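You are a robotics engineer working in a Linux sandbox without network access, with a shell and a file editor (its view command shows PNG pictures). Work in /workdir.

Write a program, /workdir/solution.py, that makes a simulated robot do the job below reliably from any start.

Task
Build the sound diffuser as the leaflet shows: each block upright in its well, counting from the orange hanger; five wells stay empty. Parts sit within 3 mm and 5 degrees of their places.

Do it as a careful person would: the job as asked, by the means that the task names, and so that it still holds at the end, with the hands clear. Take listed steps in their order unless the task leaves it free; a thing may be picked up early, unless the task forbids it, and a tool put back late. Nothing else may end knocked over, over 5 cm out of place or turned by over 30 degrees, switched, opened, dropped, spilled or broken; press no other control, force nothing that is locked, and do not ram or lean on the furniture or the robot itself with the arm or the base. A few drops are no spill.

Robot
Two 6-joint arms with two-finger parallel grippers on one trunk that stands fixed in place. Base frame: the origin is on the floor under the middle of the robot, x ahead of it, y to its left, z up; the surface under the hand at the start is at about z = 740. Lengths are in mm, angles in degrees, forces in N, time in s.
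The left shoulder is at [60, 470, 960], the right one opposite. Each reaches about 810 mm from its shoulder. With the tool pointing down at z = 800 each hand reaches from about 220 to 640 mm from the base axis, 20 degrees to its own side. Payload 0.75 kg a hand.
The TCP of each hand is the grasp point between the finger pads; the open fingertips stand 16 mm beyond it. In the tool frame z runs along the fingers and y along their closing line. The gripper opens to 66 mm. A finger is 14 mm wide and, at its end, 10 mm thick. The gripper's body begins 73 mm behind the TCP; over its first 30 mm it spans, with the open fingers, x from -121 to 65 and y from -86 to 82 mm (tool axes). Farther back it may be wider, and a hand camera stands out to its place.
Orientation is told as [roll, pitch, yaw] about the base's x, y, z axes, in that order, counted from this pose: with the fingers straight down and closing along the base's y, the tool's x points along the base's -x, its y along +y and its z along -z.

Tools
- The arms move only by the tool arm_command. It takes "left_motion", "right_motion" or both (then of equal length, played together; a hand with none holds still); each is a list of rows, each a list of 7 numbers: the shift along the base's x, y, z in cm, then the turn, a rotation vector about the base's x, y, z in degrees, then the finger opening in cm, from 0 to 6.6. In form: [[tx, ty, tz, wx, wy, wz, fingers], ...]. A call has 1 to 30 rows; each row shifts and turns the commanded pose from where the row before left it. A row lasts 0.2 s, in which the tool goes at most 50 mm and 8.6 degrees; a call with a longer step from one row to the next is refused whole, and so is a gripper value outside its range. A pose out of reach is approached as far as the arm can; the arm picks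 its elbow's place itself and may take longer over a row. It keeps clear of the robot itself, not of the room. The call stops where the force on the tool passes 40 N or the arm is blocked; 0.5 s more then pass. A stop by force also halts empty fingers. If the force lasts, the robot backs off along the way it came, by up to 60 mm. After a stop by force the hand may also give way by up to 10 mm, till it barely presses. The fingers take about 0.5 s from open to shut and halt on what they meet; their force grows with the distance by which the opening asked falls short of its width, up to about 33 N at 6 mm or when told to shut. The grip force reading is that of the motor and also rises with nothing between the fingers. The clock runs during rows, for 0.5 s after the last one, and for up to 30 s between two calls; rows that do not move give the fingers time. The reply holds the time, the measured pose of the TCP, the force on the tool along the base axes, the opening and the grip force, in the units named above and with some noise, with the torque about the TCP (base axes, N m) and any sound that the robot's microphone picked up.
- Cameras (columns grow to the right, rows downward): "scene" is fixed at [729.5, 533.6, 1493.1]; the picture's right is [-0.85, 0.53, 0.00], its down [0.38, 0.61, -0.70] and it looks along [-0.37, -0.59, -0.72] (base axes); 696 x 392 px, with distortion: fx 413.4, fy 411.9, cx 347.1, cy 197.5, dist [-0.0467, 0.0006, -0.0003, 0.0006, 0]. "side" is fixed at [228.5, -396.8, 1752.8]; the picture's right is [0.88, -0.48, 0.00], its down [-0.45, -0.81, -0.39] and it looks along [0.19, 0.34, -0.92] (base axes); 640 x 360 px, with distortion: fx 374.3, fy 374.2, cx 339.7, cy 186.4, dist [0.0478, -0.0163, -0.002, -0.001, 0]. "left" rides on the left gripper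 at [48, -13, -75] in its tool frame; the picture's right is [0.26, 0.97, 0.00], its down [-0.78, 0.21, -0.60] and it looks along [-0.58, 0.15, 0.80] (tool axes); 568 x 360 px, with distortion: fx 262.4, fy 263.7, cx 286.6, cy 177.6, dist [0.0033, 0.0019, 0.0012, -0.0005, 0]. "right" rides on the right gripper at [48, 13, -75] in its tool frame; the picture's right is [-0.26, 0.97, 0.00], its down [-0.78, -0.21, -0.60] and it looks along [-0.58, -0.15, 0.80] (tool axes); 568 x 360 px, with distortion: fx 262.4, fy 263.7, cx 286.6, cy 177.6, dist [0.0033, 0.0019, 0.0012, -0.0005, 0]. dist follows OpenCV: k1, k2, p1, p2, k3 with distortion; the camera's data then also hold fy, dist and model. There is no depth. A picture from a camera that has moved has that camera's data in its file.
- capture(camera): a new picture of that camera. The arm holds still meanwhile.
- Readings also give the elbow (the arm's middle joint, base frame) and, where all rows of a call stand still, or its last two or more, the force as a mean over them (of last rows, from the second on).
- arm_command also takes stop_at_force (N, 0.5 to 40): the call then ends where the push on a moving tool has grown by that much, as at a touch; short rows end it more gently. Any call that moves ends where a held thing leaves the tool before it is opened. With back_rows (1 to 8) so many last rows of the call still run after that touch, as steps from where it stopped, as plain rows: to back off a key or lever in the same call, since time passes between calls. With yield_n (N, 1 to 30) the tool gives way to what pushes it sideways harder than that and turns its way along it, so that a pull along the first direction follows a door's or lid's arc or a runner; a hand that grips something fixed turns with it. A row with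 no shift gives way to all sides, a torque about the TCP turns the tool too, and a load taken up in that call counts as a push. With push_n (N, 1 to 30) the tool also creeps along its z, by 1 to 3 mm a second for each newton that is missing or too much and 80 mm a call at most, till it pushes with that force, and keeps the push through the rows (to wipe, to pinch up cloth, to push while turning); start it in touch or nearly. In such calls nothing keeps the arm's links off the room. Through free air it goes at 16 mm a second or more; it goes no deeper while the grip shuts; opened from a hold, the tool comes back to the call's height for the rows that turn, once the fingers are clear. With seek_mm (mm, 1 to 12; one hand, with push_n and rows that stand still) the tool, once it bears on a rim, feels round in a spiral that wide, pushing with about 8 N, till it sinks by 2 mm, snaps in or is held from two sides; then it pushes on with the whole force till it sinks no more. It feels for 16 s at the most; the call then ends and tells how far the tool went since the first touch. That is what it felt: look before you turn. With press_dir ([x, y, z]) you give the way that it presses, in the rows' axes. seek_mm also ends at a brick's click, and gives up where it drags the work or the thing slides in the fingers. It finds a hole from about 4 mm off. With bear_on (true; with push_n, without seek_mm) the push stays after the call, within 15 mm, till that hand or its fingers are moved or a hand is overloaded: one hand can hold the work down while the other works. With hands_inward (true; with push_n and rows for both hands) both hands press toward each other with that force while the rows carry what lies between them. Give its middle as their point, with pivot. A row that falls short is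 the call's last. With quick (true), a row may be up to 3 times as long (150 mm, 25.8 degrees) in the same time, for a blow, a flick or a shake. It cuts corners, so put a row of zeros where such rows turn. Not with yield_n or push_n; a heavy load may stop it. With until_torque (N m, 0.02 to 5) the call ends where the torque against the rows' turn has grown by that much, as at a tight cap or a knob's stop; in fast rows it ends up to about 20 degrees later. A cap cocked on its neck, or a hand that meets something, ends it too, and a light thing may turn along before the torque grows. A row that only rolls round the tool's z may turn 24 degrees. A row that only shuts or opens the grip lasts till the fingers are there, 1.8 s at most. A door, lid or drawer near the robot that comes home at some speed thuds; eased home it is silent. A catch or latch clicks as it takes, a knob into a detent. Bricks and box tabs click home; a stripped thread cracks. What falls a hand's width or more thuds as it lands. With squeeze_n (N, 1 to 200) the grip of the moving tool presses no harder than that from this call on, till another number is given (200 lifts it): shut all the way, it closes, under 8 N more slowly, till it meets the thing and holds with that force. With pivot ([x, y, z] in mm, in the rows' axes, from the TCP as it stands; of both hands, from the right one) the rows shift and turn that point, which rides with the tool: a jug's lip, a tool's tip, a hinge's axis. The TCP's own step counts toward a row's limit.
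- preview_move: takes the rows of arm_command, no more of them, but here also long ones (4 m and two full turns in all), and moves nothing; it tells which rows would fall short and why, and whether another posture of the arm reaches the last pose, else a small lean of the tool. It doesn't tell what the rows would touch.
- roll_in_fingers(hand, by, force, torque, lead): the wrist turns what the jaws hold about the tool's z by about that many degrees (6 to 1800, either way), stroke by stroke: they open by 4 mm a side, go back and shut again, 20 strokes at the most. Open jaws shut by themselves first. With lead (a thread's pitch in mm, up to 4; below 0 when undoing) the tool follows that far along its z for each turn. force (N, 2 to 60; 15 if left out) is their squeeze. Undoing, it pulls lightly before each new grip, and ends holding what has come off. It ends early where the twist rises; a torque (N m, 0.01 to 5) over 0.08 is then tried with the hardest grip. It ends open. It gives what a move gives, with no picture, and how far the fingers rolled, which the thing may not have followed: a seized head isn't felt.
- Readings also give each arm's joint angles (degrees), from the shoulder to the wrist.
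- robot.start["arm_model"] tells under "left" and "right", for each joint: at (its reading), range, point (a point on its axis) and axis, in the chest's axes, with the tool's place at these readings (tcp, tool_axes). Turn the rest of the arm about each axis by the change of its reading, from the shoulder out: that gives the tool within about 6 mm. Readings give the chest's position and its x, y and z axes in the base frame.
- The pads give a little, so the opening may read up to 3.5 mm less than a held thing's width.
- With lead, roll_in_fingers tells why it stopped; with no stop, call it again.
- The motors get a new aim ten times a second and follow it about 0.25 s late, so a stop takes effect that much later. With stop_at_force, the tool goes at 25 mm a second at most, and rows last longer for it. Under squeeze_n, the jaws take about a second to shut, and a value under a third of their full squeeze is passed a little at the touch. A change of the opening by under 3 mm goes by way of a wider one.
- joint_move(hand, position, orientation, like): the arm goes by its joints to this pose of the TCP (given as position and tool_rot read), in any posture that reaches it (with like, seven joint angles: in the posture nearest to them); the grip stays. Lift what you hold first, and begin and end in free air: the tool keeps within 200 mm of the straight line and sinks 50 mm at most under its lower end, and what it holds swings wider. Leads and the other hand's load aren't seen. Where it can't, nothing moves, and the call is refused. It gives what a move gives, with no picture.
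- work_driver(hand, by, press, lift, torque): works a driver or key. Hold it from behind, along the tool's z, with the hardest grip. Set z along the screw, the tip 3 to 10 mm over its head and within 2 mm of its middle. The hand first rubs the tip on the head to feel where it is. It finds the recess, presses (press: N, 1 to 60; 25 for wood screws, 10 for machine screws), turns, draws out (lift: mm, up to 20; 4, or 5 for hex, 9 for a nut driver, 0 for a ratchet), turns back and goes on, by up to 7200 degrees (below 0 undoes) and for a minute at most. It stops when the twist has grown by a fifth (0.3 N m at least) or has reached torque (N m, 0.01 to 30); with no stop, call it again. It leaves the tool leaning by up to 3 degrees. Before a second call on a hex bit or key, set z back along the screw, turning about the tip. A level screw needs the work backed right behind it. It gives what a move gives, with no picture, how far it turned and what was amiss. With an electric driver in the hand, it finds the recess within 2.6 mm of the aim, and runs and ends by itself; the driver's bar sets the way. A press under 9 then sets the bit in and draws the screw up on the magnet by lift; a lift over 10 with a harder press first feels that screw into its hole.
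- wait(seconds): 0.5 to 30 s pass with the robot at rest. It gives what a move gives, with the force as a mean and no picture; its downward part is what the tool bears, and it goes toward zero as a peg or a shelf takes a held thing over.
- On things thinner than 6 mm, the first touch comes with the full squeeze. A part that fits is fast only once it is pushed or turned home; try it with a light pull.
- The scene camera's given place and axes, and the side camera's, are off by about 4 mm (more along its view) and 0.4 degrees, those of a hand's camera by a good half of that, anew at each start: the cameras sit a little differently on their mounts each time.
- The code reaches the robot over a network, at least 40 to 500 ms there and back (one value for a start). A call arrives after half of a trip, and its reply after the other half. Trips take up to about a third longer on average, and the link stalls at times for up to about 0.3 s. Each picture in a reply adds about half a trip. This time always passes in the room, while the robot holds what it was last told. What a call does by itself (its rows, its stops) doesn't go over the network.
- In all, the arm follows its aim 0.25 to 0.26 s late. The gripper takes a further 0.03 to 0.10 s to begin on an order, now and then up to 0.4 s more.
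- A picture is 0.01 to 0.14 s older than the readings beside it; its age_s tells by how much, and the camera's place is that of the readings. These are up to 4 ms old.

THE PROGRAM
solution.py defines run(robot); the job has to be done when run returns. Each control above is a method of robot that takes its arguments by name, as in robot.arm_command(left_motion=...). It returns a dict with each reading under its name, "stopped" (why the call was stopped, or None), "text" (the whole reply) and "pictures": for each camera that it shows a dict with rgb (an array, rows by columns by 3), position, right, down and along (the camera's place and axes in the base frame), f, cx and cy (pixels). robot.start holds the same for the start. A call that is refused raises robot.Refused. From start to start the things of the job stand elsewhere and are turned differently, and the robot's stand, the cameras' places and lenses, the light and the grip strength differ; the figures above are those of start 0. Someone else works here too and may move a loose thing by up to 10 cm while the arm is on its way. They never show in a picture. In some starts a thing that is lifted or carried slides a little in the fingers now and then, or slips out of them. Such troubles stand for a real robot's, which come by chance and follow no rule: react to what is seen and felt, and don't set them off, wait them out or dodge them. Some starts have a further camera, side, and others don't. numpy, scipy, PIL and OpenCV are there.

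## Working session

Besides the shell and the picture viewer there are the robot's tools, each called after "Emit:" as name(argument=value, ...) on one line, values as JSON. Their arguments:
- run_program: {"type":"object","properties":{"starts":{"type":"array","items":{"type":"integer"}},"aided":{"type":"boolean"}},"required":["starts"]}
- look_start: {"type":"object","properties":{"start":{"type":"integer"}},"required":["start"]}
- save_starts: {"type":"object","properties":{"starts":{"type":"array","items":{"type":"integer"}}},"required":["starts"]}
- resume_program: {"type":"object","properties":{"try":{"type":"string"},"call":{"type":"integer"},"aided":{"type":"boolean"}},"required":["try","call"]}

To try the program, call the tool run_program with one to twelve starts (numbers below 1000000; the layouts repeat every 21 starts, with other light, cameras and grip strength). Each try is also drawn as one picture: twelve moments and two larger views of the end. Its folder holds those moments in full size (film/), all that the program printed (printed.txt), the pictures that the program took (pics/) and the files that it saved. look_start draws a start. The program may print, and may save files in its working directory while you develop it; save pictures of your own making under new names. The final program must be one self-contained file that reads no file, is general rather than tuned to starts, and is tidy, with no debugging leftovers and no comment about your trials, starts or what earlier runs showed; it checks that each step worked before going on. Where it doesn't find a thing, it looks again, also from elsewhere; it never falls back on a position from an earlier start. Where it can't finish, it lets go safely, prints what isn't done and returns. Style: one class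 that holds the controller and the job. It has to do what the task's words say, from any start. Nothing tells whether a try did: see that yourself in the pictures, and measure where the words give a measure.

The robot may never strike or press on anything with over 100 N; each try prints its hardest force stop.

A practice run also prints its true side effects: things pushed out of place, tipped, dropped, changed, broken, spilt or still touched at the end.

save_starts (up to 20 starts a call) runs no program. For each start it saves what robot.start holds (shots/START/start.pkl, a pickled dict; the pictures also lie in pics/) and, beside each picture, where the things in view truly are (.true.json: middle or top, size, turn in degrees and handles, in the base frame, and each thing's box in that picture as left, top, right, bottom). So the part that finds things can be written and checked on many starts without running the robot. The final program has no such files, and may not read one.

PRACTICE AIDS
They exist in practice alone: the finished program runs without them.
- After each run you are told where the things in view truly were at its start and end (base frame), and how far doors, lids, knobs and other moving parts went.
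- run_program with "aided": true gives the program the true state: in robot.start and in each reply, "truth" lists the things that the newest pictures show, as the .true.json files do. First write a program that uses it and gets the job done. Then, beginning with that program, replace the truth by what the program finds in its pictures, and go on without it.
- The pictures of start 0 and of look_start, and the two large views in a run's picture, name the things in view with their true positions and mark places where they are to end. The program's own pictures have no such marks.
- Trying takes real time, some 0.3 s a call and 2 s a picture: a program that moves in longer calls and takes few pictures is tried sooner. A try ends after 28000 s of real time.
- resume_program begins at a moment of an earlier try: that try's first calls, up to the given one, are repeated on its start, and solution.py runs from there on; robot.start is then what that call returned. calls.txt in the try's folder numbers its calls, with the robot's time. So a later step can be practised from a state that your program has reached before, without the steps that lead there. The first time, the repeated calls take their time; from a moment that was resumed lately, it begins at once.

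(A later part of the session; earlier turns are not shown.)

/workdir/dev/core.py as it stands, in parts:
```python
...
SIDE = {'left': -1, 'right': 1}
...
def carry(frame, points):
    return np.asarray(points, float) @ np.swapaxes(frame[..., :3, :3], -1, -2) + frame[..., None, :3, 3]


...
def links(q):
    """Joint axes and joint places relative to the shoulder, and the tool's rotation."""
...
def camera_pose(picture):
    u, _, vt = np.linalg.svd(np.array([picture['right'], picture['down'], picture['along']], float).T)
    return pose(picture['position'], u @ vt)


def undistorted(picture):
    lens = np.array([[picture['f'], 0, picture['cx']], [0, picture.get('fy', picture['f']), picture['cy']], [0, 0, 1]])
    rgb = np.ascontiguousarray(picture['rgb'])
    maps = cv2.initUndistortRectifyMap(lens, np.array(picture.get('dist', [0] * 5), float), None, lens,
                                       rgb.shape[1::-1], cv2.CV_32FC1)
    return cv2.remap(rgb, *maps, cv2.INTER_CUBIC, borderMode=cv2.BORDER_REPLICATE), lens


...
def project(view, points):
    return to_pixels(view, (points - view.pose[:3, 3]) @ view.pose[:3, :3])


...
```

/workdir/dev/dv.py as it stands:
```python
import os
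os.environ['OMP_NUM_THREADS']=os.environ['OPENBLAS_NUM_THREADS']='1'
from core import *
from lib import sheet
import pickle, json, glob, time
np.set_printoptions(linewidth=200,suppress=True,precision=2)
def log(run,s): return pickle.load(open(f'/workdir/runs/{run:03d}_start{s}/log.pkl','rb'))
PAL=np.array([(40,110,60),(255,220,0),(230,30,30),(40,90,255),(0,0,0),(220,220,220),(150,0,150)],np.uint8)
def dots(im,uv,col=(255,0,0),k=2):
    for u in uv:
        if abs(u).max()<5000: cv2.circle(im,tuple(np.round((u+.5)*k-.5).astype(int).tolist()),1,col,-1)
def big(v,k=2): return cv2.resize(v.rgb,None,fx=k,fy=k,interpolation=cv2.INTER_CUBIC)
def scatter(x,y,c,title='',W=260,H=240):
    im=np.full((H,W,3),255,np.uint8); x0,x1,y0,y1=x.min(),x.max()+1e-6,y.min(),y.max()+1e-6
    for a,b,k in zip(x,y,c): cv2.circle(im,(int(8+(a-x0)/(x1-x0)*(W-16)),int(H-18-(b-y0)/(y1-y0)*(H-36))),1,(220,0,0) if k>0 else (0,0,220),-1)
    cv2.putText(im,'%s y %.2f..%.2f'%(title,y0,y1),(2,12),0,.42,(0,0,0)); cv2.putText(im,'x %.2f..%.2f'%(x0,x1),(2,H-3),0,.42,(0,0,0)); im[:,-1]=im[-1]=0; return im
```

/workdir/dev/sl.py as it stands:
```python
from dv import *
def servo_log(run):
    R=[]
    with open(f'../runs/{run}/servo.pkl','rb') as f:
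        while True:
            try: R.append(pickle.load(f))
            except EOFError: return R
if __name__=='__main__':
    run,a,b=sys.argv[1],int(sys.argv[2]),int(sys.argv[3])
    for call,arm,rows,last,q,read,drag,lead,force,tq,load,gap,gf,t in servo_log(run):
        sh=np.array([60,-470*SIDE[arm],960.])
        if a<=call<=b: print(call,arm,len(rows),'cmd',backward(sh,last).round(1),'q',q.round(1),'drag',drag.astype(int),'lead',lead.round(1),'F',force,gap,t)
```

```bash
cd /workdir/dev; sed -n 1,175p ../runs/015_start17/out.txt | cut -c1-190 | grep -v found
```

```text
  28 calibrated left 12 12 [-0.6 -0.6  0.2  3.1  1.1 -0.2  0.  -0.  -0.3 -0.2  6.1 -6.  -2.9  0.5  0.3 -1.  -0.4 -3.7  0.  -0.1 -0. ]
  53 calibrated right 12 12 [ 0.9 -0.1  0.5 -3.1 -0.   4.2  0.  -0.1 -0.2 -0.2  1.9  3.2 -2.5 -0.3 -0.2 -0.5  0.9 -4.7 -0.3  0.1  0.1]
  56 frame [468.  20. 769.] 0.0 [76.5 -7.   3.  -7. ]
  89 survey [5, 5, 5, 5]
  89 MOVE yellow right tilt -30.0 open 54.0 from [ 344. -132.] 55 to ((0, 4), array([-1,  1])) -90 cost 0.8
  91   strangers 1 0 1010
  93   confirm [ 0.3 -0.2 -0.2  0.  -0.  -0. ] 48 48 1.00
  94    settle [0.4 0.6 1.9] [ 0.3 -0.  -0.1] F [-7.2 -7.5  2.7]
  96   gripped 37.1 lies [ 2.1 -0.8  1.2  0.1 -0.3 -0.1] fit [ 0.4  0.2 -1.4 -0.  -0.   0.2] 30 30
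  96   grip [ 0.2 -0.  -0.2 -0.  -1.3  0. ] 30 30 1.00 0 slide 0.6 
  99   grip [-0.6  0.2  0.4 -0.   2.  -0.1] 29 30 1.00 0 slide 1.2 
  99   frame [0.2 0.2 0. ] 131 132 [0.1 0.1 0.1] 0 40
 101    low back [-1. -1.] depth -16.4 rot [ 0.3 -0.2  0. ] F [1.1 0.8 2.8]
 102    hover back [-1.1  3.9] depth -0.6 rot [-4.4 -3.6  0.1] F [-11.5  -7.9   1.6]
 103   grip [-0.2  0.3 -0.1 -0.   0.2 -0. ] 28 30 1.00 0 slide 0.4 
 104    hover back [2.7 2.5] depth -6.1 rot [-4.1 -4.2 -0.1] F [ 0.2 -0.4  3.8]
 105   grip [-0.3  0.   0.2 -0.   0.4  0. ] 29 30 1.00 0 slide 0.4 
 106    dip back [1.6 2.9] depth 3.1 rot [-4.1 -4.   0.1] F [-3.8 -2.5  2.2]
 107    slide back [0.6 0.5] depth 3.8 rot [-4.2 -4.2  0.2] F [ 0.  -2.7  1.9]
 108    down back [1.1 0.5] depth 4.8 rot [-4.2 -4.3 -0. ] F [ 1.5 -2.1  6.9]
 110    hover back [2.3 2.7] depth -5.2 rot [-3.8 -4.5  0.1] F [1.  0.5 3.2]
 111   grip [-0.2  0.   0.2 -0.   0.3 -0. ] 29 30 1.00 0 slide 0.4 
 112    dip back [2.3 2.3] depth 2.8 rot [-3.9 -4.4  0. ] F [ 0.  -0.9  3.4]
 113    slide back [1.5 0.6] depth 3.7 rot [-3.8 -4.6  0.2] F [-2.7 -4.4  3.7]
 114    down back [1.8 0.3] depth 4.3 rot [-3.8 -4.7  0.1] F [-4.9 -6.3  8.6]
 116    hover back [1.5 2.8] depth -2.1 rot [-4.  -4.1  0.1] F [-6.  -2.7  2.6]
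 117   grip [-0.1 -0.   0.2 -0.  -0.7 -0. ] 27 30 1.00 0 slide 0.3 
 118    dip back [0.2 2.7] depth 0.3 rot [-3.9 -3.9  0.3] F [-3.8 -3.   2.7]
 119    dip back [0.2 2.3] depth 2.6 rot [-3.9 -3.9  0.3] F [-2.3 -1.7  2.8]
 120    slide back [-0.7  0.6] depth 3.5 rot [-3.9 -4.   0.2] F [-1.1 -0.7  2. ]
 121    down back [0.2 0.5] depth 6.0 rot [-4.  -4.1 -0. ] F [ 0.9 -1.9  4.5]
 123    hover back [1.  3.7] depth -3.7 rot [-4.1 -3.8  0. ] F [3.  1.4 2.1]
 124   grip [-0.   0.1  0.1 -0.  -1.  -0. ] 29 30 1.00 0 slide 0.3 
 125    dip back [1.1 3.6] depth 1.9 rot [-4.2 -3.8  0.1] F [-3.8 -2.9  3.6]
 126    dip back [1.  3.5] depth 2.1 rot [-4.2 -3.8  0.1] F [-4.2 -2.7  2.9]
 127    slide back [-0.6  0.7] depth 2.6 rot [-4.2 -4.1  0.3] F [-1.7 -1.8  2.4]
 128    down back [-0.3  1. ] depth 8.8 rot [-4.3 -4.   0.1] F [-2.8 -4.7  4. ]
 129    upright back [0.4 0.6] depth 8.7 rot [-0.6 -0.7 -0. ] F [-14.1  -7.3   2.2]
 132   confirm [-0.  -0.4 -0.8 -2.8 -0.2  0.2] 36 48 1.00
 132 MOVE yellow left tilt 25.0 open 54.0 from [599. 257.] -31 to ((2, 3), array([1, 1])) -90 cost 0.6
 136   strangers 0 0 772
 138   confirm [ 0.5  0.7 -0.1 -0.   0.   0. ] 66 80 1.00
 139    settle [-2.  -1.7 -1.7] [-0.2  0.1 -0.7] F [-1.   1.6  3.3]
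 140    settle [ 0.5  0.5 -0.2] [-0.1 -0.2 -0.1] F [-0.9  0.8 -4.9]
 142   gripped 36.8 lies [ 0.1  0.9  0.6 -0.  -0.   0.3] fit [ 1.1  1.4  0.5  0.  -0.6 -0.1] 52 53
 142   grip [-0.1 -0.   0.1 -0.  -0.5  0. ] 52 53 1.00 0 slide 0.2 
 145   grip [ 0.2 -0.1 -0.5 -0.   0.1 -0. ] 42 52 0.98 0 slide 0.6 
 145   frame [-0.7  0.1 -0. ] 138 140 [0.1 0.1 0.1] 0 36
 147    low back [0.6 1.2] depth -16.2 rot [-0.2 -0.1 -0.3] F [ 1.3 -1.1  3. ]
 148    hover back [1.9 0.6] depth -3.7 rot [-3.7  4.1  0. ] F [-4.8  3.6  2.9]
 149   grip [ 0.  -0.1 -0.4  0.  -1.1  0. ] 47 54 1.00 0 slide 0.5 
 150    dip back [1.2 1. ] depth 1.7 rot [-3.9  3.9 -0. ] F [-0.7  0.1  2.9]
 151    dip back [1.3 0.9] depth 3.0 rot [-3.8  4.   0.1] F [-4.8  4.1  2.1]
 152    slide back [0.7 0.9] depth 3.2 rot [-4.   3.9 -0.3] F [-1.8  0.4  1.5]
 153    down back [0.7 1.1] depth 4.0 rot [-4.4  4.2 -0.3] F [-6.5  5.4  6.7]
 155    hover back [2.5 1.7] depth -5.1 rot [-3.9  3.8  0.1] F [-1.5  0.5  2.7]
 156   grip [-0.  -0.1 -0.4  0.  -1.1  0.1] 48 54 1.00 0 slide 0.5 
 157    dip back [1.6 1. ] depth 3.9 rot [-4.   3.9  0.1] F [-3.   2.7  3.1]
 158    slide back [0.9 1. ] depth 3.5 rot [-4.2  3.9 -0.2] F [ 1.1 -2.7  2.1]
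 159    down back [-1.6  1.2] depth 4.8 rot [-4.7  3.6 -0.3] F [ 1.  -2.5  4.8]
 161    hover back [-0.   1.5] depth -4.2 rot [-4.   3.8  0.1] F [ 0.6 -1.5  2.3]
 162   grip [-0.  -0.1 -0.3  0.  -1.   0. ] 47 54 1.00 0 slide 0.5 
 163    dip back [-0.2  1.5] depth 1.3 rot [-4.1  3.8  0.1] F [ 1.  -1.3  2.1]
 164    dip back [-0.   1.5] depth 3.4 rot [-4.1  3.8  0.1] F [ 0.3 -0.4  3.6]
 165    slide back [-0.3  0.9] depth 3.6 rot [-4.1  3.8 -0.1] F [-6.6  4.   1.8]
 166    down back [-1.8  1.1] depth 6.6 rot [-4.5  3.8 -0.1] F [-3.2  0.3  3.5]
 168    hover back [1.3 2. ] depth -5.7 rot [-4.1  4.1 -0. ] F [ 0.4 -0.8  3.3]
 169   grip [-0.1 -0.1 -0.3  0.  -1.2  0.1] 47 54 1.00 0 slide 0.5 
 170    dip back [1.1 1.9] depth 3.8 rot [-4.1  4.1 -0.1] F [-1.6  0.6  5.1]
 171    slide back [-0.3  0.9] depth 4.0 rot [-4.3  4.1 -0.2] F [-7.4  5.1  2.9]
 172    down back [-1.7  1.1] depth 7.2 rot [-4.6  4.  -0.3] F [-0.3 -2.2  3.8]
 173    upright back [-1.9  0.7] depth 10.6 rot [-0.6  0.2  0.2] F [ 13.8 -10.7  -3.9]
 176   confirm [-0.2  0.6 -1.2  0.2  0.1  0.1] 66 80 0.78
 176 MOVE yellow left tilt 10.0 open 54.0 from [504. 304.] -13 to ((3, 2), array([1, 1])) -90 cost 0.2
 179   strangers 2 0 1121
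 181   confirm [ 0.7  1.2  0.1 -0.   0.   0.5] 70 80 1.00
 182    settle [-0.4 -0.4 -0.6] [-0.1  0.3 -0.2] F [ 1.4 -0.1  3. ]
 184   gripped 36.8 lies [-0.8 -0.6 -1.3  0.   0.1 -0.1] fit [ 0.4  1.3 -0.  -0.  -0.4 -0.3] 47 57
 184   grip [ 0.5  0.  -0.5 -0.  -0.4 -0.1] 50 57 1.00 0 slide 0.8 
 187   grip [ 0.8 -0.  -1.   0.  -0.3  0. ] 47 57 0.95 0 slide 1.3 
 187   frame [-0.5  0.2  0. ] 126 127 [0.1 0.1 0.1] 0 36
 189    settle [0.4 1.3 2. ] [-0.2  0.1 -0. ] F [-1.4 -0.3  2.6]
 190   grip [ 0.5 -0.1 -0.7 -0.  -0.1  0.2] 56 57 1.00 0 slide 0.8 
 191    low back [-0.  -0.3] depth -16.8 rot [-0.1 -0.3 -0.3] F [0.7 1.5 3.5]
 192    hover back [3.1 1. ] depth -2.7 rot [-3.9  4.4  0. ] F [-5.6  3.9  1.9]
 193   grip [ 0.5 -0.1 -0.7  0.   0.   0.3] 56 57 1.00 0 slide 0.9 
 194    hover back [1.3 2.8] depth -5.1 rot [-4.2  3.7  0.1] F [-0.2 -1.5  3.1]
 195   grip [ 0.5 -0.1 -0.8  0.   0.   0.2] 54 57 1.00 0 slide 0.9 
 196    dip back [1.1 2.6] depth 3.1 rot [-4.3  3.8  0.2] F [ 4.3 -3.6  5.1]
 197    slide back [-1.8  0.4] depth 3.3 rot [-4.5  3.9 -0.1] F [-0.6 -0.8  3.5]
 198    down back [-2.1  0.6] depth 7.4 rot [-4.7  3.7 -0.4] F [ 0.7 -2.6  3.9]
 199    upright back [-2.   0.6] depth 7.5 rot [-1.1  0.3  0.5] F [-1.8  3.4  2.7]
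 202   confirm [ -0.5   0.2   1.2  -0.8 -17.4   0.1] 57 80 0.95
 202 TROUBLE a yellow block is not where it should be
 207   frame [ 0.5 -0.1  0. ] 110 110 [0.1 0.1 0.1] 0 36
 215   inspect yellow (3, 2) [ 0.3  0.1 -1.   0.3 -2.4 -0.1] 250 315 0.71
 215   inspect yellow (0, 4) [ 0.1  0.2  1.6 -2.5 -4.7 -1.8] 239 326 0.70
 215   inspect yellow (2, 3) [ 0.4  0.7 -0.5  2.8 -2.7 -0.2] 240 297 0.78
 249 survey [5, 5, 5, 5]
 249 MOVE yellow left tilt 15.0 open 54.0 from [656. 327.] -24 to ((1, 0), array([-1, -1])) -90 cost 0.3
 252   strangers 1 0 941
 254   confirm [ 0.3  0.3  0.  -0.   0.   0.5] 75 80 1.00
 255    settle [-0.7  1.6  0.1] [-0.1  0.1  0.4] F [-8.6  2.1  2.8]
 257   gripped 36.8 lies [-2.3  0.9 -1.6 -0.1  0.4  0.5] fit [ 1.1  1.4 -0.3  0.1 -0.6 -0.6] 47 53
 257   grip [ 0.3  0.  -0.3  0.1 -0.4 -0.1] 44 53 1.00 0 slide 0.5 
 260   grip [ 0.4 -0.  -0.8  0.  -0.2 -0.1] 43 53 0.98 0 slide 0.9 
 260   frame [-0.1 -0.  -0. ] 119 119 [0.1 0.1 0.1] 0 36
 262    low back [-1.9 -0.4] depth -15.8 rot [ 0.   0.3 -0.3] F [-1.5  1.9  2.1]
 263    hover back [0.4 2.5] depth -3.8 rot [ 3.9 -4.   0.1] F [-1.1  1.2  3.2]
 264   grip [ 0.1 -0.1 -0.3  0.  -0.3  0.1] 49 53 1.00 0 slide 0.4 
 265    hover back [-1.   4.1] depth -1.3 rot [ 4.4 -3.6  0.1] F [-7.4  6.2  1.6]
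 266   grip [-0.  -0.2 -0.5  0.   0.2  0.1] 45 53 1.00 0 slide 0.5 
 267    hover back [2.5 1. ] depth -4.1 rot [ 3.6 -4.3  0.3] F [ 1.8 -1.   2.3]
 268   grip [ 0.1 -0.1 -0.4  0.  -0.2  0.1] 45 53 1.00 0 slide 0.4 
 269    dip back [2.8 0.5] depth 0.5 rot [ 3.5 -4.4  0.4] F [0.1 0.1 2.5]
 270    dip back [2.6 0.4] depth 2.9 rot [ 3.5 -4.4  0.5] F [ 2.  -0.7  3. ]
 271    slide back [ 1.7 -0.6] depth 3.8 rot [ 3.7 -4.5  0.6] F [-4.6  5.9  2.8]
 272    down back [ 2.2 -0.3] depth 8.4 rot [ 3.9 -4.6  0.6] F [-3.8  5.9  3.8]
 273    upright back [ 2.  -0.8] depth 8.2 rot [ 0.5 -1.  -0.2] F [-5.  3.  2.]
 276   confirm [  1.2  -0.3  -1.7  -1.1 -14.9   0.6] 53 80 1.00
 276 MOVE yellow left tilt 0.0 open 59.0 from [512. 103.] -10 to [576. 320.] 17 cost 1.2
```

```bash
cd /workdir/dev; cat > z.py <<'E'
from sl import *
for run in ('015_start17','015_start18'):
    R=servo_log(run)
    for arm in SIDE:
        L=[r for r in R if r[1]==arm]
        print(run,arm,len(L))
        for r in L[::len(L)//9]: print(r[0],r[7].round(2),r[-1])
E
python z.py; grep -h TEXT ../runs/015*/out.txt | cut -c1-420 | sort -k2 | awk '{ $1=""; print }' | cut -c1-330 | uniq | head -14
```

```text
015_start17 left 765
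5 [0.   0.35 0.55 0.   0.   0.  ] 9.8
226 [-0.08  0.36  0.47  0.03 -0.17 -0.11] 438.4
368 [ 0.2   0.35  0.79 -0.3  -0.35  0.33] 742.0
490 [ 0.22  0.92 -0.03 -0.1   0.12 -0.2 ] 984.8
611 [ 0.24  1.03 -0.29 -0.    0.23  0.1 ] 1225.3
734 [ 0.36  1.21 -0.35  0.06  0.22  0.25] 1469.7
1068 [-0.03  0.62  0.3   0.1  -0.1  -0.06] 2205.4
1389 [ 0.01  0.12  0.55  0.13 -0.02 -0.04] 2958.2
1755 [-0.18  0.4   0.61 -0.05 -0.2  -0.04] 3772.6
015_start17 right 541
30 [0.   0.35 0.55 0.   0.   0.  ] 61.7
240 [ 0.12  0.65  0.25 -0.11  0.08  0.16] 468.0
985 [ 0.02  0.43  0.18  0.09 -0.02  0.27] 2050.3
1124 [ 0.05  0.54  0.51 -0.02 -0.05  0.15] 2344.4
1366 [ 0.01  0.49  0.54 -0.07 -0.2   0.05] 2912.1
1594 [ 0.1  -0.22  1.32  0.07 -0.65  0.09] 3438.9
1769 [-0.04  0.31  0.59 -0.01 -0.09 -0.08] 3800.6
1893 [-0.09 -0.06  1.19  0.1  -0.48 -0.05] 4036.4
2076 [ 0.08  0.77  0.63 -0.   -0.08  0.27] 4444.1
2235 [ 0.17  1.43  0.51  0.28  0.05 -0.07] 4785.3
015_start18 left 514
5 [0.   0.35 0.55 0.   0.   0.  ] 9.9
630 [-0.09  0.56  0.6  -0.03 -0.31 -0.16] 1191.4
837 [-0.03  0.46  0.35 -0.06  0.08 -0.08] 1681.7
1058 [ 0.09  0.43  0.41 -0.1   0.18  0.06] 2192.7
1394 [-0.    0.    1.23  0.06 -0.22  0.  ] 2864.9
1616 [-0.    0.73  0.29 -0.02 -0.07 -0.22] 3373.9
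1753 [ 0.    0.54  0.48  0.   -0.02  0.02] 3663.7
2053 [-0.22  0.32  0.95 -0.01 -0.32 -0.12] 4309.6
2263 [ 0.03  0.42  0.45 -0.11 -0.12 -0.05] 4786.2
2409 [ 0.06  1.95  0.78  0.56 -0.42 -0.27] 5089.2
015_start18 right 880
30 [0.   0.35 0.55 0.   0.   0.  ] 60.1
227 [-0.13  0.65  0.53  0.29 -0.27 -0.16] 460.7
367 [-0.25  0.78  0.25  0.27 -0.13 -0.16] 718.4
510 [-0.26  0.78  0.27  0.36 -0.25 -0.43] 971.7
721 [ 0.01  0.38  0.65 -0.03 -0.22  0.06] 1408.7
1098 [-0.03  0.42  0.66 -0.08 -0.25  0.13] 2276.4
1326 [-0.05  0.8   0.07 -0.05  0.01  0.08] 2730.3
1647 [-0.01  0.36  0.52  0.08 -0.24  0.  ] 3452.1
1996 [ 0.53  1.07  1.18 -0.42  0.13  0.59] 4208.7
2341 [ 0.06  0.17  1.05  0.1  -0.46 -0.02] 4966.3
 TEXT arm_command None | ["left hand out of reach, approached as far as the arm can: row 1 (row 1: the arm would meet the robot's body; short by 14.0 mm and 2.0 degrees)", "left joints allow a turn about the tool's z of: [0.0, -240.0]"]
 TEXT arm_command None | ["left hand out of reach, approached as far as the arm can: row 1 (row 1: the arm would meet the robot's body; short by 35.0 mm and 1.0 degrees)", "left joints allow a turn about the tool's z of: [0.0, -240.0]"]
 TEXT arm_command None | ["left hand out of reach, approached as far as the arm can: row 1 (row 1: the arm would meet the robot's body; short by 4.0 mm and 0.0 degrees)", "left joints allow a turn about the tool's z of: [0.0, -20.0]", 'the left wrist leant on something, up to 7 N', 'stops so far: 1, the hardest at 51 N']
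 TEXT arm_command None | ["left hand out of reach, approached as far as the arm can: row 1 (row 1: the arm would meet the robot's body; short by 4.0 mm and 0.0 degrees)", "left joints allow a turn about the tool's z of: [30.0, -20.0]", 'the left wrist leant on something, up to 8 N', 'stops so far: 1, the hardest at 51 N']
 TEXT arm_command None | ["left hand out of reach, approached as far as the arm can: row 1 (row 1: the arm would meet the robot's body; short by 4.0 mm and 2.0 degrees)", "left joints allow a turn about the tool's z of: [0.0, -240.0]"]
 TEXT arm_command None | ["left hand out of reach, approached as far as the arm can: row 1 (row 1: the arm would meet the robot's body; short by 47.0 mm and 0.0 degrees)", "left joints allow a turn about the tool's z of: [0.0, -240.0]"]
 TEXT arm_command None | ["left hand out of reach, approached as far as the arm can: row 1 (row 1: the arm would meet the robot's body; short by 7.0 mm and 1.0 degrees)", "left joints allow a turn about the tool's z of: [0.0, -230.0]", 'stops so far: 1, the hardest at 54 N']
 TEXT arm_command None | ["left hand out of reach, approached as far as the arm can: row 10 (row 10: the arm would meet the robot's body; short by 6.0 mm and 0.0 degrees)", "left joints allow a turn about the tool's z of: [0.0, -240.0]"]
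 TEXT arm_command None | ["left hand out of reach, approached as far as the arm can: row 14 (row 14: the arm would meet the robot's body; short by 3.0 mm and 0.0 degrees)", "left joints allow a turn about the tool's z of: [0.0, -20.0]", 'the left wrist leant on something, up to 7 N', 'stops so far: 1, the hardest at 51 N']
 TEXT arm_command None | ["left hand out of reach, approached as far as the arm can: row 16 (row 16: the arm would meet the robot's body; short by 3.0 mm and 0.0 degrees)", "left joints allow a turn about the tool's z of: [0.0, -20.0]", 'the left wrist leant on something, up to 8 N', 'stops so far: 1, the hardest at 51 N']
 TEXT arm_command None | ["left hand out of reach, approached as far as the arm can: row 16 (row 16: the arm would meet the robot's body; short by 3.0 mm and 0.0 degrees)", "left joints allow a turn about the tool's z of: [30.0, -20.0]", 'the left wrist leant on something, up to 8 N', 'stops so far: 1, the hardest at 51 N']
 TEXT arm_command None | ["left hand out of reach, approached as far as the arm can: row 8 (row 8: the arm would meet the robot's body; short by 16.0 mm and 0.0 degrees)", "left joints allow a turn about the tool's z of: [190.0, -20.0]", 'the left wrist leant on something, up to 7 N', 'stops so far: 1, the hardest at 51 N']
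 TEXT arm_command None | ["right hand out of reach, approached as far as the arm can: row 4 (row 4: the arm would meet the robot's body; short by 3.0 mm and 0.0 degrees)", "right joints allow a turn about the tool's z of: [40.0, 0.0]"]
 TEXT arm_command None | ['left hand out of reach, approached as far as the arm can: row 1 (row 1: the arm is stretched; short by 27.0 mm and 0.0 degrees)', "left joints allow a turn about the tool's z of: [220.0, -130.0]", 'stops so far: 1, the hardest at 51 N']
```

```bash
cd /workdir/dev; for s in 15 16 17 18; do echo == $s; grep -n -E "TEXT|TROUBLE" ../runs/015_start$s/out.txt | cut -d: -f2- | sed -e 's/hand out of reach, approached as far as the arm can//' -e 's/"[a-z]* joints allow a turn[^"]*"//' | cut -c1-250 | grep -v "did not go into\|not where it" | awk 'NR<=22'; done
```

```text
== 15
 159 TROUBLE no arm can move the yellow block
 586 TROUBLE no arm can move the yellow block
 665 TROUBLE no arm can move the yellow block
1244 TROUBLE no arm can move the yellow block
1356 TROUBLE no arm can move the yellow block
1871 TROUBLE no arm can move the yellow block
== 16
 287 TROUBLE no arm can move the yellow block
 578 TROUBLE no arm can move the yellow block
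 624 TROUBLE no arm can move the yellow block
 738 TROUBLE no arm can move the yellow block
 851 TROUBLE no arm can move the yellow block
 963 TROUBLE no arm can move the yellow block
1076 TROUBLE no arm can move the yellow block
1343 TROUBLE no arm can move the yellow block
1396 TROUBLE the fingers did not close on the yellow block
1521 TEXT arm_command stopped in row 14 (left hand): the force on the tool passed its limit at 51 N (the readings are from after the stop); the commanded pose is now the measured one | [, 'stops so far: 1, the hardest at 51 N', 'stopped in row 14 (le
1521 TROUBLE the left arm stopped: stopped in row 14 (left hand): the force on the tool passed its limit at 51 N (the readings are from after the stop); the commanded pose is now the measured one
1529 TEXT arm_command None | ["left : row 8 (row 8: the arm would meet the robot's body; short by 16.0 mm and 0.0 degrees)", , 'the left wrist leant on something, up to 7 N', 'stops so far: 1, the hardest at 51 N']
1538 TEXT arm_command None | ["left : row 16 (row 16: the arm would meet the robot's body; short by 3.0 mm and 0.0 degrees)", , 'the left wrist leant on something, up to 8 N', 'stops so far: 1, the hardest at 51 N']
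1539 TEXT arm_command None | ["left : row 1 (row 1: the arm would meet the robot's body; short by 4.0 mm and 0.0 degrees)", , 'the left wrist leant on something, up to 7 N', 'stops so far: 1, the hardest at 51 N']
1540 TEXT arm_command None | ["left : row 14 (row 14: the arm would meet the robot's body; short by 3.0 mm and 0.0 degrees)", , 'the left wrist leant on something, up to 7 N', 'stops so far: 1, the hardest at 51 N']
1541 TEXT arm_command None | ["left : row 1 (row 1: the arm would meet the robot's body; short by 4.0 mm and 0.0 degrees)", , 'the left wrist leant on something, up to 7 N', 'stops so far: 1, the hardest at 51 N']
1542 TEXT arm_command None | ["left : row 16 (row 16: the arm would meet the robot's body; short by 3.0 mm and 0.0 degrees)", , 'the left wrist leant on something, up to 8 N', 'stops so far: 1, the hardest at 51 N']
1543 TEXT arm_command None | ["left : row 1 (row 1: the arm would meet the robot's body; short by 4.0 mm and 0.0 degrees)", , 'the left wrist leant on something, up to 8 N', 'stops so far: 1, the hardest at 51 N']
1548 TEXT arm_command None | ['left : row 1 (row 1: the arm is stretched; short by 27.0 mm and 0.0 degrees)', , 'stops so far: 1, the hardest at 51 N']
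1658 TROUBLE no arm can move the yellow block
1771 TROUBLE no arm can move the yellow block
== 17
 736 TEXT arm_command stopped in row 8 (left hand): the force on the tool passed its limit at 40 N (the readings are from after the stop); the commanded pose is now the measured one | [, 'stops so far: 1, the hardest at 40 N', 'stopped in row 8 (left
 736 TROUBLE the left arm stopped: stopped in row 8 (left hand): the force on the tool passed its limit at 40 N (the readings are from after the stop); the commanded pose is now the measured one
1108 TROUBLE no arm can move the yellow block
1155 TROUBLE no arm can move the yellow block
1235 TROUBLE no arm can move the yellow block
1350 TROUBLE no arm can move the yellow block
1429 TROUBLE no arm can move the yellow block
1544 TROUBLE no arm can move the yellow block
1909 TROUBLE no arm can move the yellow block
== 18
 751 TROUBLE no arm can move the yellow block
 863 TROUBLE no arm can move the yellow block
 976 TROUBLE no arm can move the yellow block
1351 TROUBLE no arm can move the yellow block
1463 TROUBLE no arm can move the yellow block
1575 TROUBLE no arm can move the yellow block
1998 TEXT arm_command None | ["right : row 4 (row 4: the arm would meet the robot's body; short by 3.0 mm and 0.0 degrees)", ]
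2000 TEXT arm_command None | ["right : row 4 (row 4: the arm would meet the robot's body; short by 3.0 mm and 0.0 degrees)", ]
2005 TEXT arm_command None | ['right : row 1 (row 1: the arm is stretched; short by 17.0 mm and 2.0 degrees)', ]
2007 TEXT arm_command None | ['right : row 1 (row 1: the arm is stretched; short by 37.0 mm and 3.0 degrees)', ]
2010 TEXT arm_command None | ['right : row 1 (row 1: the arm is stretched; short by 44.0 mm and 1.0 degrees)', ]
2239 TROUBLE no arm can move the yellow block
2393 TEXT arm_command None | ["left : row 10 (row 10: the arm would meet the robot's body; short by 6.0 mm and 0.0 degrees)", ]
2394 TEXT arm_command None | ["left : row 1 (row 1: the arm would meet the robot's body; short by 4.0 mm and 2.0 degrees)", ]
2398 TEXT arm_command None | ["left : row 1 (row 1: the arm would meet the robot's body; short by 14.0 mm and 2.0 degrees)", ]
2401 TEXT arm_command None | ["left : row 1 (row 1: the arm would meet the robot's body; short by 35.0 mm and 1.0 degrees)", ]
2402 TROUBLE it found no way there; nothing moved
2404 TEXT arm_command None | ["left : row 1 (row 1: the arm would meet the robot's body; short by 47.0 mm and 0.0 degrees)", ]
2407 TEXT arm_command stopped in row 3 (left hand): the force on the tool passed its limit at 54 N (the readings are from after the stop); the commanded pose is now the measured one | [, 'stops so far: 1, the hardest at 54 N', 'stopped in row 3 (left
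2409 TEXT arm_command None | ["left : row 1 (row 1: the arm would meet the robot's body; short by 7.0 mm and 1.0 degrees)", , 'stops so far: 1, the hardest at 54 N']
```

```bash
cd /workdir/dev; python sl.py 015_start18 1994 2012 | cut -c1-230; awk '$1>=1990 && $1<=2012' ../runs/015_start18/out.txt | grep -v "found\|TEXT" | cut -c1-170; python sl.py 015_start18 2388 2409| cut -c1-230;  awk '$1>=2380 && $1<=2409' ../runs/015_start18/out.txt | grep -v "found\|TEXT" | cut -c1-170; python sl.py 015_start16 1526 1530| cut -c1-230; awk '$1>=730 && $1<=737' ../runs/015_start17/out.txt | grep -v "found\|TEXT" | cut -c1-170
```

```text
1995 right 4 cmd [ 81.7  58.9  66.  -73.8  50.  108. ] q [ 80.1  58.3  62.5 -62.7  49.7  97.3] drag [ 1  1  1 -1  1  1] lead [ 0.4  0.9  1.  -0.2  0.2  0.4] F [-0.4 -6.6  5.7] 37.1 4207.1
1996 right 5 cmd [ 81.9  59.1  66.1 -74.   50.  108.1] q [ 80.2  58.5  61.3 -60.4  50.2  94.9] drag [ 1  1  1 -1  1  1] lead [ 0.5  1.1  1.2 -0.4  0.1  0.6] F [0.9 2.8 5.6] 37.1 4208.7
1998 right 8 cmd [ 81.9  61.2  65.2 -74.9  49.7 109.6] q [ 80.3  58.5  61.4 -60.8  50.   95. ] drag [ 1  1  1 -1  1  1] lead [ 0.8  1.4  1.5 -0.7 -0.1  0.9] F [0.8 4.3 4.6] 37.1 4210.7
1999 right 8 cmd [ 81.9  63.3  64.1 -75.7  49.4 110.9] q [ 80.3  58.5  61.5 -60.9  50.   95. ] drag [ 1  1  1 -1  1  1] lead [ 0.8  1.4  1.5 -0.7 -0.1  0.9] F [1.  3.1 4.8] 37.1 4212.9
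2000 right 8 cmd [ 81.9  65.5  62.8 -76.5  49.2 112.1] q [ 80.3  58.5  61.5 -61.   50.   95.1] drag [ 1  1  1 -1  1  1] lead [ 0.8  1.4  1.5 -0.7 -0.1  0.9] F [0.2 2.7 4.4] 37.1 4214.4
2001 right 4 cmd [ 81.9  65.5  62.8 -76.5  49.2 112.1] q [ 80.3  58.5  61.4 -60.6  50.1  95. ] drag [ 1  1  1 -1  1  1] lead [ 0.8  1.4  1.5 -0.7 -0.1  0.9] F [-0.4 -3.3  0.1] 54.0 4216.8
2002 right 8 cmd [ 81.4  53.2  63.2 -59.4  51.7  92.1] q [ 80.2  52.6  55.1 -44.1  59.1  75.5] drag [ 1 -1  1  1  1 -1] lead [ 0.8  1.4  1.5 -0.7 -0.1  0.9] F [-0.9 -1.9 -5.8] 54.0 4219.0
2004 right 5 cmd [ 81.3  48.1  52.5 -43.   63.4  71.5] q [ 79.9  54.8  28.1 -32.   81.   56.3] drag [ 1 -1 -1  1  1 -1] lead [ 0.9  1.6  1.7 -0.9 -0.3  1.1] F [ -4.5 -20.4  -3.8] 54.0 4222.3
2005 right 8 cmd [ 77.2  50.9  50.  -40.   61.2  69.4] q [ 79.6  60.2  15.2 -30.7  88.2  52.2] drag [-1  1  1 -1 -1  1] lead [ 0.9  1.4  1.8 -1.1 -0.5  1.3] F [-1.9 -7.9 -0.1] 54.0 4223.2
2007 right 15 cmd [ 77.1  57.9  54.3 -44.8  52.4  78.2] q [ 79.6  60.3  15.1 -30.7  88.4  52.2] drag [-1  1  1 -1 -1  1] lead [ 0.7  1.2  2.  -1.3 -0.7  1.4] F [ 0.1 -2.9  0.4] 54.0 4224.3
2009 right 4 cmd [ 77.1  57.9  54.3 -44.8  52.4  78.2] q [ 79.6  60.4  14.3 -30.5  88.8  51.9] drag [-1  1  1 -1 -1  1] lead [ 0.6  1.   2.2 -1.4 -0.8  1.6] F [-1.8 -6.1  0.9] 59.9 4226.1
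2010 right 7 cmd [ 79.9  54.3  22.6 -32.5  85.9  54.4] q [ 79.6  60.5  14.1 -30.5  88.9  51.9] drag [-1 -1  1 -1  1 -1] lead [ 0.6  1.   2.2 -1.4 -0.8  1.6] F [0.8 2.3 0.7] 59.9 4226.9
2012 right 20 cmd [36.6 16.9 92.2 -2.2 70.9 45.3] q [36.9 18.7 92.1 -2.4 71.1 45.2] drag [-1 -1  1  1 -1 -1] lead [ 0.6  1.   2.2 -1.4 -0.8  1.6] F [ 7.6  6.9 -1.2] 59.9 4232.4
1990    settle [0.8 1.1 3.7] [ 0.1 -0.4 -0.4] F [ -0.8 -12.9   4.2]
1991   grip [ 0.9 -0.   1.6 -0.   5.7  0. ] 28 50 1.00 7 slide 2.8 SLID
1992    settle [1.9 1.8 5.6] [-0.5  2.4 -0.4] F [0.7 2.4 3.1]
1993    settle [0.9 1.6 5.4] [-1.   2.5 -0.3] F [1.3 5.7 3.4]
1994   grip [-1.2  0.   0.5  0.1  1.2 -0. ] 31 50 0.84 7 slide 1.7 SLID
1995    settle [-1.1  1.3  5.9] [-2.1  5.1 -0.5] F [-0.4 -6.6  5.7]
1996    settle [-4.2  3.5  6. ] [-2.7  6.2 -0.5] F [0.9 2.8 5.6]
1997   grip [ 0.1 -0.  -0.3 -0.  -0.9  0. ] 23 49 0.98 7 slide 0.5 
1998   set down [-2.5  5.  15.9 -0.5  6.5 -0.1] F [0.8 4.3 4.6]
1999   set down [-2.5  5.  15.9 -0.6  6.5 -0.1] F [1.  3.1 4.8]
2000   set down [-2.6  5.  15.9 -0.6  6.4 -0.1] F [0.2 2.7 4.4]
2003   confirm [10.6  4.9  0.  -0.  -0.  -0.6] 55 70 0.99
2003 MOVE yellow right tilt 40.0 open 54.0 from [320. 120.] 20 to ((1, 0), array([ 1, -1])) 4 cost 0.7
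2006   strangers 0 0 397
2008   confirm [0. 0. 0. 0. 0. 0.] 0 0 0.00
2008 TROUBLE a yellow block is not where it should be
2389 left 4 cmd [ -39.3   51.3   41.   -25.3   70.3 -123.2] q [ -39.1   52.9   41.4  -25.    70.4 -123. ] drag [ 0 -1 -1  1  1 -1] lead [-0.3  2.3  1.6  0.9 -0.2 -0. ] F [-7.5  7.  -1.6] 36.9 5059.8
2390 left 30 cmd [-64.   16.9 102.7  35.6  66.3  77.5] q [-55.4  26.5  83.2  14.6  67.9   8. ] drag [-1 -1  1  1 -1  1] lead [-0.3  2.2  1.5  0.8 -0.2  0. ] F [ 7.1 -8.9 -1.6] 36.9 5066.4
2391 left 20 cmd [-64.   16.9 102.7  35.6  66.3  77.5] q [-63.9  18.5 102.8  35.3  66.4  77.1] drag [-1 -1  1  1 -1  1] lead [-0.3  2.2  1.5  0.8 -0.2  0. ] F [ 4.3 -8.3 -2.6] 36.9 5071.1
2393 left 12 cmd [-63.2  33.2 107.8  42.6  49.9  62.8] q [-63.6  31.8 107.9  41.5  51.7  64.7] drag [ 1  1  1  1 -1 -1] lead [-0.1  2.   1.3  0.6 -0.1  0. ] F [-1.  -1.6  2.7] 36.9 5073.9
2394 left 4 cmd [-63.1  33.3 106.8  42.7  49.7  62.7] q [-63.6  31.8 108.   41.6  51.7  64.7] drag [ 1  1 -1  1 -1 -1] lead [-0.1  2.   1.1  0.6 -0.3 -0.2] F [-0.7  0.2  2.2] 36.9 5074.8
2396 left 5 cmd [-63.1  34.7 106.7  43.5  48.7  61.4] q [-63.6  33.1 107.9  42.3  50.8  63.5] drag [ 1  1 -1  1 -1 -1] lead [ 0.1  2.1  0.8  0.7 -0.6 -0.5] F [-2.2  1.8  5.8] 36.9 5076.6
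2397 left 4 cmd [-63.1  34.7 106.7  43.5  48.7  61.4] q [-63.5  33.2 108.   42.3  50.5  63.5] drag [ 1  1 -1  1 -1 -1] lead [ 0.1  2.1  0.8  0.7 -0.6 -0.5] F [-1.6  0.9  1.9] 53.9 5078.3
2398 left 7 cmd [-63.1  28.4 107.7  40.7  53.8  67.3] q [-63.5  33.2 108.   42.3  50.4  63.5] drag [ 1 -1 -1 -1  1  1] lead [ 0.1  2.1  0.8  0.7 -0.6 -0.5] F [ 0.3 -1.6  1.8] 53.9 5079.1
2400 left 4 cmd [-63.1  28.4 107.7  40.7  53.8  67.3] q [-63.5  33.2 108.   42.3  50.5  63.5] drag [ 1 -1 -1 -1  1  1] lead [ 0.1  2.   0.8  0.6 -0.4 -0.3] F [-0.2 -0.2  1.9] 59.8 5081.1
2401 left 16 cmd [-63.8  16.4 102.9  35.4  67.4  78.3] q [-63.4  33.2 108.   42.5  50.5  63.5] drag [-1 -1 -1 -1  1  1] lead [ 0.1  2.   0.8  0.6 -0.4 -0.3] F [-1.3 -0.4  4.4] 59.8 5082.0
2403 left 4 cmd [-63.8  16.4 102.9  35.4  67.4  78.3] q [-63.4  33.2 108.1  42.5  50.4  63.5] drag [0 0 0 0 0 0] lead [ 0.1  2.   0.8  0.6 -0.4 -0.3] F [-0.5  0.   3.4] 59.8 5083.5
2404 left 18 cmd [-63.8  16.4 102.9  35.5  67.4  78.3] q [-63.4  33.2 108.1  42.4  50.4  63.5] drag [-1 -1 -1 -1  1  1] lead [ 0.1  2.   0.8  0.6 -0.4 -0.3] F [ 0.3 -0.6  2.7] 59.8 5084.3
2406 left 4 cmd [-63.8  16.4 102.9  35.5  67.4  78.3] q [-63.4  33.3 108.1  42.5  50.5  63.5] drag [0 0 0 0 0 0] lead [ 0.1  2.   0.8  0.6 -0.4 -0.3] F [-0.9  0.   2.6] 59.8 5085.8
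2407 left 18 cmd [-63.8  16.4 103.   35.5  67.5  78.4] q [-63.9  35.8 108.   44.7  49.4  58.6] drag [-1 -1 -1 -1  1  1] lead [ 0.1  2.   0.8  0.6 -0.4 -0.3] F [-2.5  0.3  4.1] 59.0 5086.9
2408 left 4 cmd [-64.1  35.6 107.8  45.2  49.2  58.6] q [-63.9  35.8 108.   44.7  49.4  58.7] drag [-1 -1 -1 -1  1  1] lead [ 0.1  2.   0.8  0.6 -0.4 -0.3] F [-1.3 -2.   3.1] 59.3 5088.3
2409 left 18 cmd [-64.2  16.5 103.4  36.6  67.6  75.5] q [-63.9  35.8 108.   44.7  49.4  58.7] drag [-1 -1 -1 -1  1  1] lead [ 0.1  2.   0.8  0.6 -0.4 -0.3] F [-2.4 -1.1  3.6] 59.3 5089.2
2380    hover back [-1.  7.] depth -13.1 rot [-5.1  2.8  0.1] F [ 3.7 -2.6 14.5]
2381   grip [-0.2 -0.1  0.2 -0.   1.1 -0. ] 30 30 1.00 0 slide 0.5 
2382    hover back [1.7 5.2] depth -13.2 rot [-5.1  3.1 -0.2] F [-3.8  3.3 16.8]
2383   grip [ 0.7  0.   2.5 -0.  -1.3  0. ] 27 30 1.00 0 slide 2.7 SLID
2384    hover back [0.4 5.4] depth -15.0 rot [-4.9  3.3  0. ] F [-8.1  7.5 19.9]
2385   grip [-0.7 -0.  -1.9 -0.   1.  -0. ] 29 30 1.00 0 slide 2.1 SLID
2385 TROUBLE the yellow block did not go into its well
2392   grip [ 0.2 -0.1 -0.3 -0.  -0.3 -0.1] 28 30 1.00 0 slide 0.4 
2392   strangers 0 0 769
2393    settle [-5.8 11.9 -0.7] [ 2.9  0.8 -0.7] F [-1.  -1.6  2.7]
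2394    settle [-5.8 12.  -0.9] [ 2.9  0.8 -0.8] F [-0.7  0.2  2.2]
2395   grip [ 0.5 -0.   0.2 -0.  -1.4 -0.1] 28 30 1.00 0 slide 0.9 
2396   set down [ -1.6 -13.5  -0.   -2.9   0.9  -0.7] F [-2.2  1.8  5.8]
2399   confirm [-0.7  0.  -0.2  0.  -0.  -1.1] 15 70 0.83
2399 TROUBLE a yellow block is not where it should be
1526 left 30 cmd [ -81.7   31.5  112.6   88.2  101.7 -143.2] q [ -77.8   29.8  112.4   80.1  100.9 -130.7] drag [-1  1  1  1  1 -1] lead [ 0.   0.4  0.6 -0.   0.  -0.1] F [1.2 1.  2.6] 37.0 3908.5
1527 left 9 cmd [ -81.7   31.5  112.6   88.2  101.7 -143.2] q [ -81.3   32.   112.7   87.5  101.3 -142.8] drag [-1  1  1  1  1 -1] lead [ 0.   0.4  0.6 -0.   0.  -0.1] F [-0.1 -0.3  1.9] 37.0 3911.1
1529 left 17 cmd [ -79.7   64.6   98.1   88.4  103.5 -162.3] q [ -80.7   42.5  110.7   87.7  101.6 -151.5] drag [ 1  1 -1  1  1 -1] lead [ 0.   0.3  0.4  0.   0.  -0.1] F [-1.2  5.8  6.6] 37.0 3914.6
1530 left 14 cmd [ -79.6   64.8   97.9   88.6  103.7 -162.5] q [ -80.5   42.6  110.7   87.9  101.7 -151.9] drag [ 1  1 -1  1  1 -1] lead [ 0.2  0.5  0.3  0.2  0.2 -0.2] F [-1.3  7.4  7.3] 37.0 3918.3
 730   confirm [ 1.2 -0.  -2.  -0.4 -6.7  0.4] 55 80 1.00
 730 MOVE yellow left tilt 10.0 open 54.0 from [505. 111.] -180 to [464. 316.] -24 cost 1.3
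 733   strangers 23 0 206
 735   confirm [ -0.8   0.    1.7 -12.8   4.1   1.8] 47 80 0.95
 736 TROUBLE the left arm stopped: stopped in row 8 (left hand): the force on the tool passed its limit at 40 N (the readings are from after the stop); the commanded pose
```

```bash
cd /workdir/dev; cat > z.py <<'E'
from sl import *
for run,calls in (('015_start18',[1989,1990,1992,1995,1998,2002,2004,2391,2393,2396,2397,2407]),('015_start16',[1527,1529])):
    for call,arm,rows,last,q,read,drag,lead,force,tq,load,gap,gf,t in servo_log(run):
        if call in calls:
            sh=np.array([60,-470*SIDE[arm],960.]); ax,pl,tool=links(q)
            print(call,arm,'elbow',(sh+pl[2]).round(),'wrist',(sh+pl[3]).round(),'tcp',read[:3,3].round(),'cmd',last[:3,3].round(),'z',read[:3,2].round(2),'x',read[:3,0].round(2), 'cam',carry(read,[(-124,0,-140)])[0].round())
E
python z.py; python - <<'E'
import pickle
s=pickle.load(open('/workdir/shots/0/start.pkl','rb'))
print(s['text'][:1500]); print(s['arm_model']['left'])
E
```

```text
1990 right elbow [ 111. -188. 1068.] wrist [157.  66. 916.] tcp [301. 117. 787.] cmd [301. 123. 800.] z [ 0.72  0.25 -0.64] x [-0.59 -0.26 -0.76] cam [274. 113. 972.]
1992 right elbow [ 108. -187. 1067.] wrist [151.  63. 908.] tcp [301. 117. 787.] cmd [298. 118. 791.] z [ 0.75  0.27 -0.61] x [-0.56 -0.24 -0.8 ] cam [265. 109. 970.]
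1995 right elbow [ 109. -187. 1067.] wrist [153.  66. 913.] tcp [300. 117. 787.] cmd [294. 117. 783.] z [ 0.73  0.26 -0.63] x [-0.58 -0.25 -0.77] cam [269. 113. 971.]
1998 right elbow [ 109. -187. 1066.] wrist [153.  69. 916.] tcp [297. 120. 787.] cmd [292. 117. 765.] z [ 0.72  0.25 -0.64] x [-0.59 -0.27 -0.76] cam [268. 117. 972.]
2002 right elbow [ 107. -199. 1095.] wrist [ 156.   82. 1004.] tcp [283. 121. 855.] cmd [286. 123. 832.] z [ 0.64  0.2  -0.74] x [-0.67 -0.33 -0.67] cam [ 277.  135. 1042.]
2004 right elbow [ 109. -195. 1084.] wrist [ 161.   99. 1121.] tcp [273. 131. 959.] cmd [274. 127. 916.] z [ 0.56  0.16 -0.81] x [-0.73 -0.36 -0.58] cam [ 285.  152. 1144.]
2391 left elbow [ 127.  333. 1225.] wrist [ 240.  103. 1070.] tcp [331. 158. 900.] cmd [332. 155. 912.] z [ 0.46  0.27 -0.85] x [0.8  0.3  0.53] cam [168.  82. 954.]
2393 left elbow [ 153.  283. 1183.] wrist [239. 109. 955.] tcp [328. 164. 784.] cmd [331. 163. 774.] z [ 0.44  0.27 -0.85] x [0.8  0.3  0.52] cam [166.  88. 840.]
2396 left elbow [ 155.  278. 1178.] wrist [239. 109. 945.] tcp [328. 164. 775.] cmd [335. 156. 767.] z [ 0.45  0.27 -0.85] x [0.8  0.3  0.52] cam [166.  89. 830.]
2397 left elbow [ 156.  278. 1178.] wrist [240. 110. 945.] tcp [328. 164. 774.] cmd [335. 156. 767.] z [ 0.44  0.27 -0.85] x [0.8  0.3  0.51] cam [166.  89. 830.]
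2407 left elbow [ 159.  269. 1168.] wrist [237. 110. 926.] tcp [328. 166. 758.] cmd [331. 161. 915.] z [ 0.46  0.28 -0.84] x [0.78 0.32 0.53] cam [167.  86. 810.]
1527 left elbow [  92.  263. 1183.] wrist [118.  91. 938.] tcp [307. 150. 965.] cmd [305. 147. 970.] z [0.95 0.29 0.13] x [ 0.12  0.07 -0.99] cam [ 159.  101. 1069.]
1529 left elbow [ 100.  226. 1141.] wrist [122.  93. 873.] tcp [310. 149. 905.] cmd [316. 143. 791.] z [0.95 0.28 0.16] x [ 0.15  0.07 -0.99] cam [ 160.  101. 1005.]
time_s: 0.0
left_position: [326.6, 136.2, 1054.8]
left_tool_rot: [1.0, 0.8, -0.2]
left_force: [1.4, 0.1, -0.4]
left_wrist_torque: [0.05, 0.04, 0.0]
left_finger_gap: 66.0
left_grip_force: 0.2
left_joint angles: [51.4, 14.4, 0.0, 72.0, 0.0, 94.9, 51.1]
left_elbow: [142.4, 369.6, 1236.8]
right_position: [389.5, -147.4, 952.9]
right_tool_rot: [-0.9, 0.9, 0.2]
right_force: [-0.1, 0.0, -0.1]
right_wrist_torque: [-0.04, 0.0, 0.0]
right_finger_gap: 66.0
right_grip_force: 0.1
right_joint angles: [44.4, 22.9, 0.0, 78.8, 0.0, 79.6, 44.2]
right_elbow: [183.6, -351.5, 1213.8]
chest position: [0.1, -0.0, 959.8]
chest axes: [[1.0, 0.0, 0.0], [0.0, 1.0, 0.0], [0.0, 0.0, 1.0]]
{'at': [51.4, 14.41, 0.0, 71.99, 0.04, 94.92, 51.13], 'range': [[-175.0, 175.0], [-104.0, 70.0], [0.0, 0.0], [2.0, 178.0], [-175.0, 175.0], [-105.0, 126.0], [-175.0, 175.0]], 'point': [[60.0, 470.0, -48.0], [60.0, 470.0, 0.0], [60.0, 470.0, 0.0], [142.6, 366.6, 275.7], [267.1, 210.6, 288.3], [329.4, 132.6, 294.6], [327.8, 134.4, 189.9]], 'axis': [[0.0, 0.0, -1.0], [0.7815, 0.6239, 0.0], [0.0, 0.0, 0.0], [0.7815, 0.6239, 0.0], [-0.6227, 0.7799, -0.0628], [0.7815, 0.6239, -0.0007], [0.0149, -0.0175, 0.9997]], 'slides': [False, False, False, False, False, False, False], 'tcp': [326.5, 136.1, 94.9], 'tool_axes': [[-0.9999, 0.0037, 0.0142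], [0.004, 0.9998, 0.0175], [-0.0142, 0.0175, -0.9997]]}
```

View /workdir/start0/pics/000_side.png

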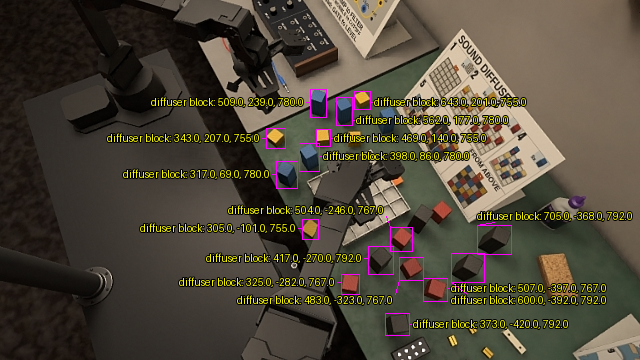

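```bash
cd /workdir/dev; cat > z.py <<'E'
from dv import *
s=pickle.load(open('/workdir/shots/0/start.pkl','rb'))
out=[]
for n in ('scene','side'):
    p=s['pictures'][n]; rgb,lens=undistorted(p); v=Record(rgb=rgb,lens=lens,pose=camera_pose(p))
    im=cv2.resize(np.uint8(255*(rgb/255.)**0.5),None,fx=1.6,fy=1.6)
    for z,col in ((820,(255,0,0)),):
        for x in (100,150,200):
            dots(im,project(v,np.array([(x,y,z) for y in range(-600,601,20)])),col,1.6)
    out.append(cv2.copyMakeBorder(im,0,0,0,1114-im.shape[1],0))
cv2.imwrite('z.png',np.vstack(out)[...,::-1])
E
python z.py
```

```text
(no output)
```

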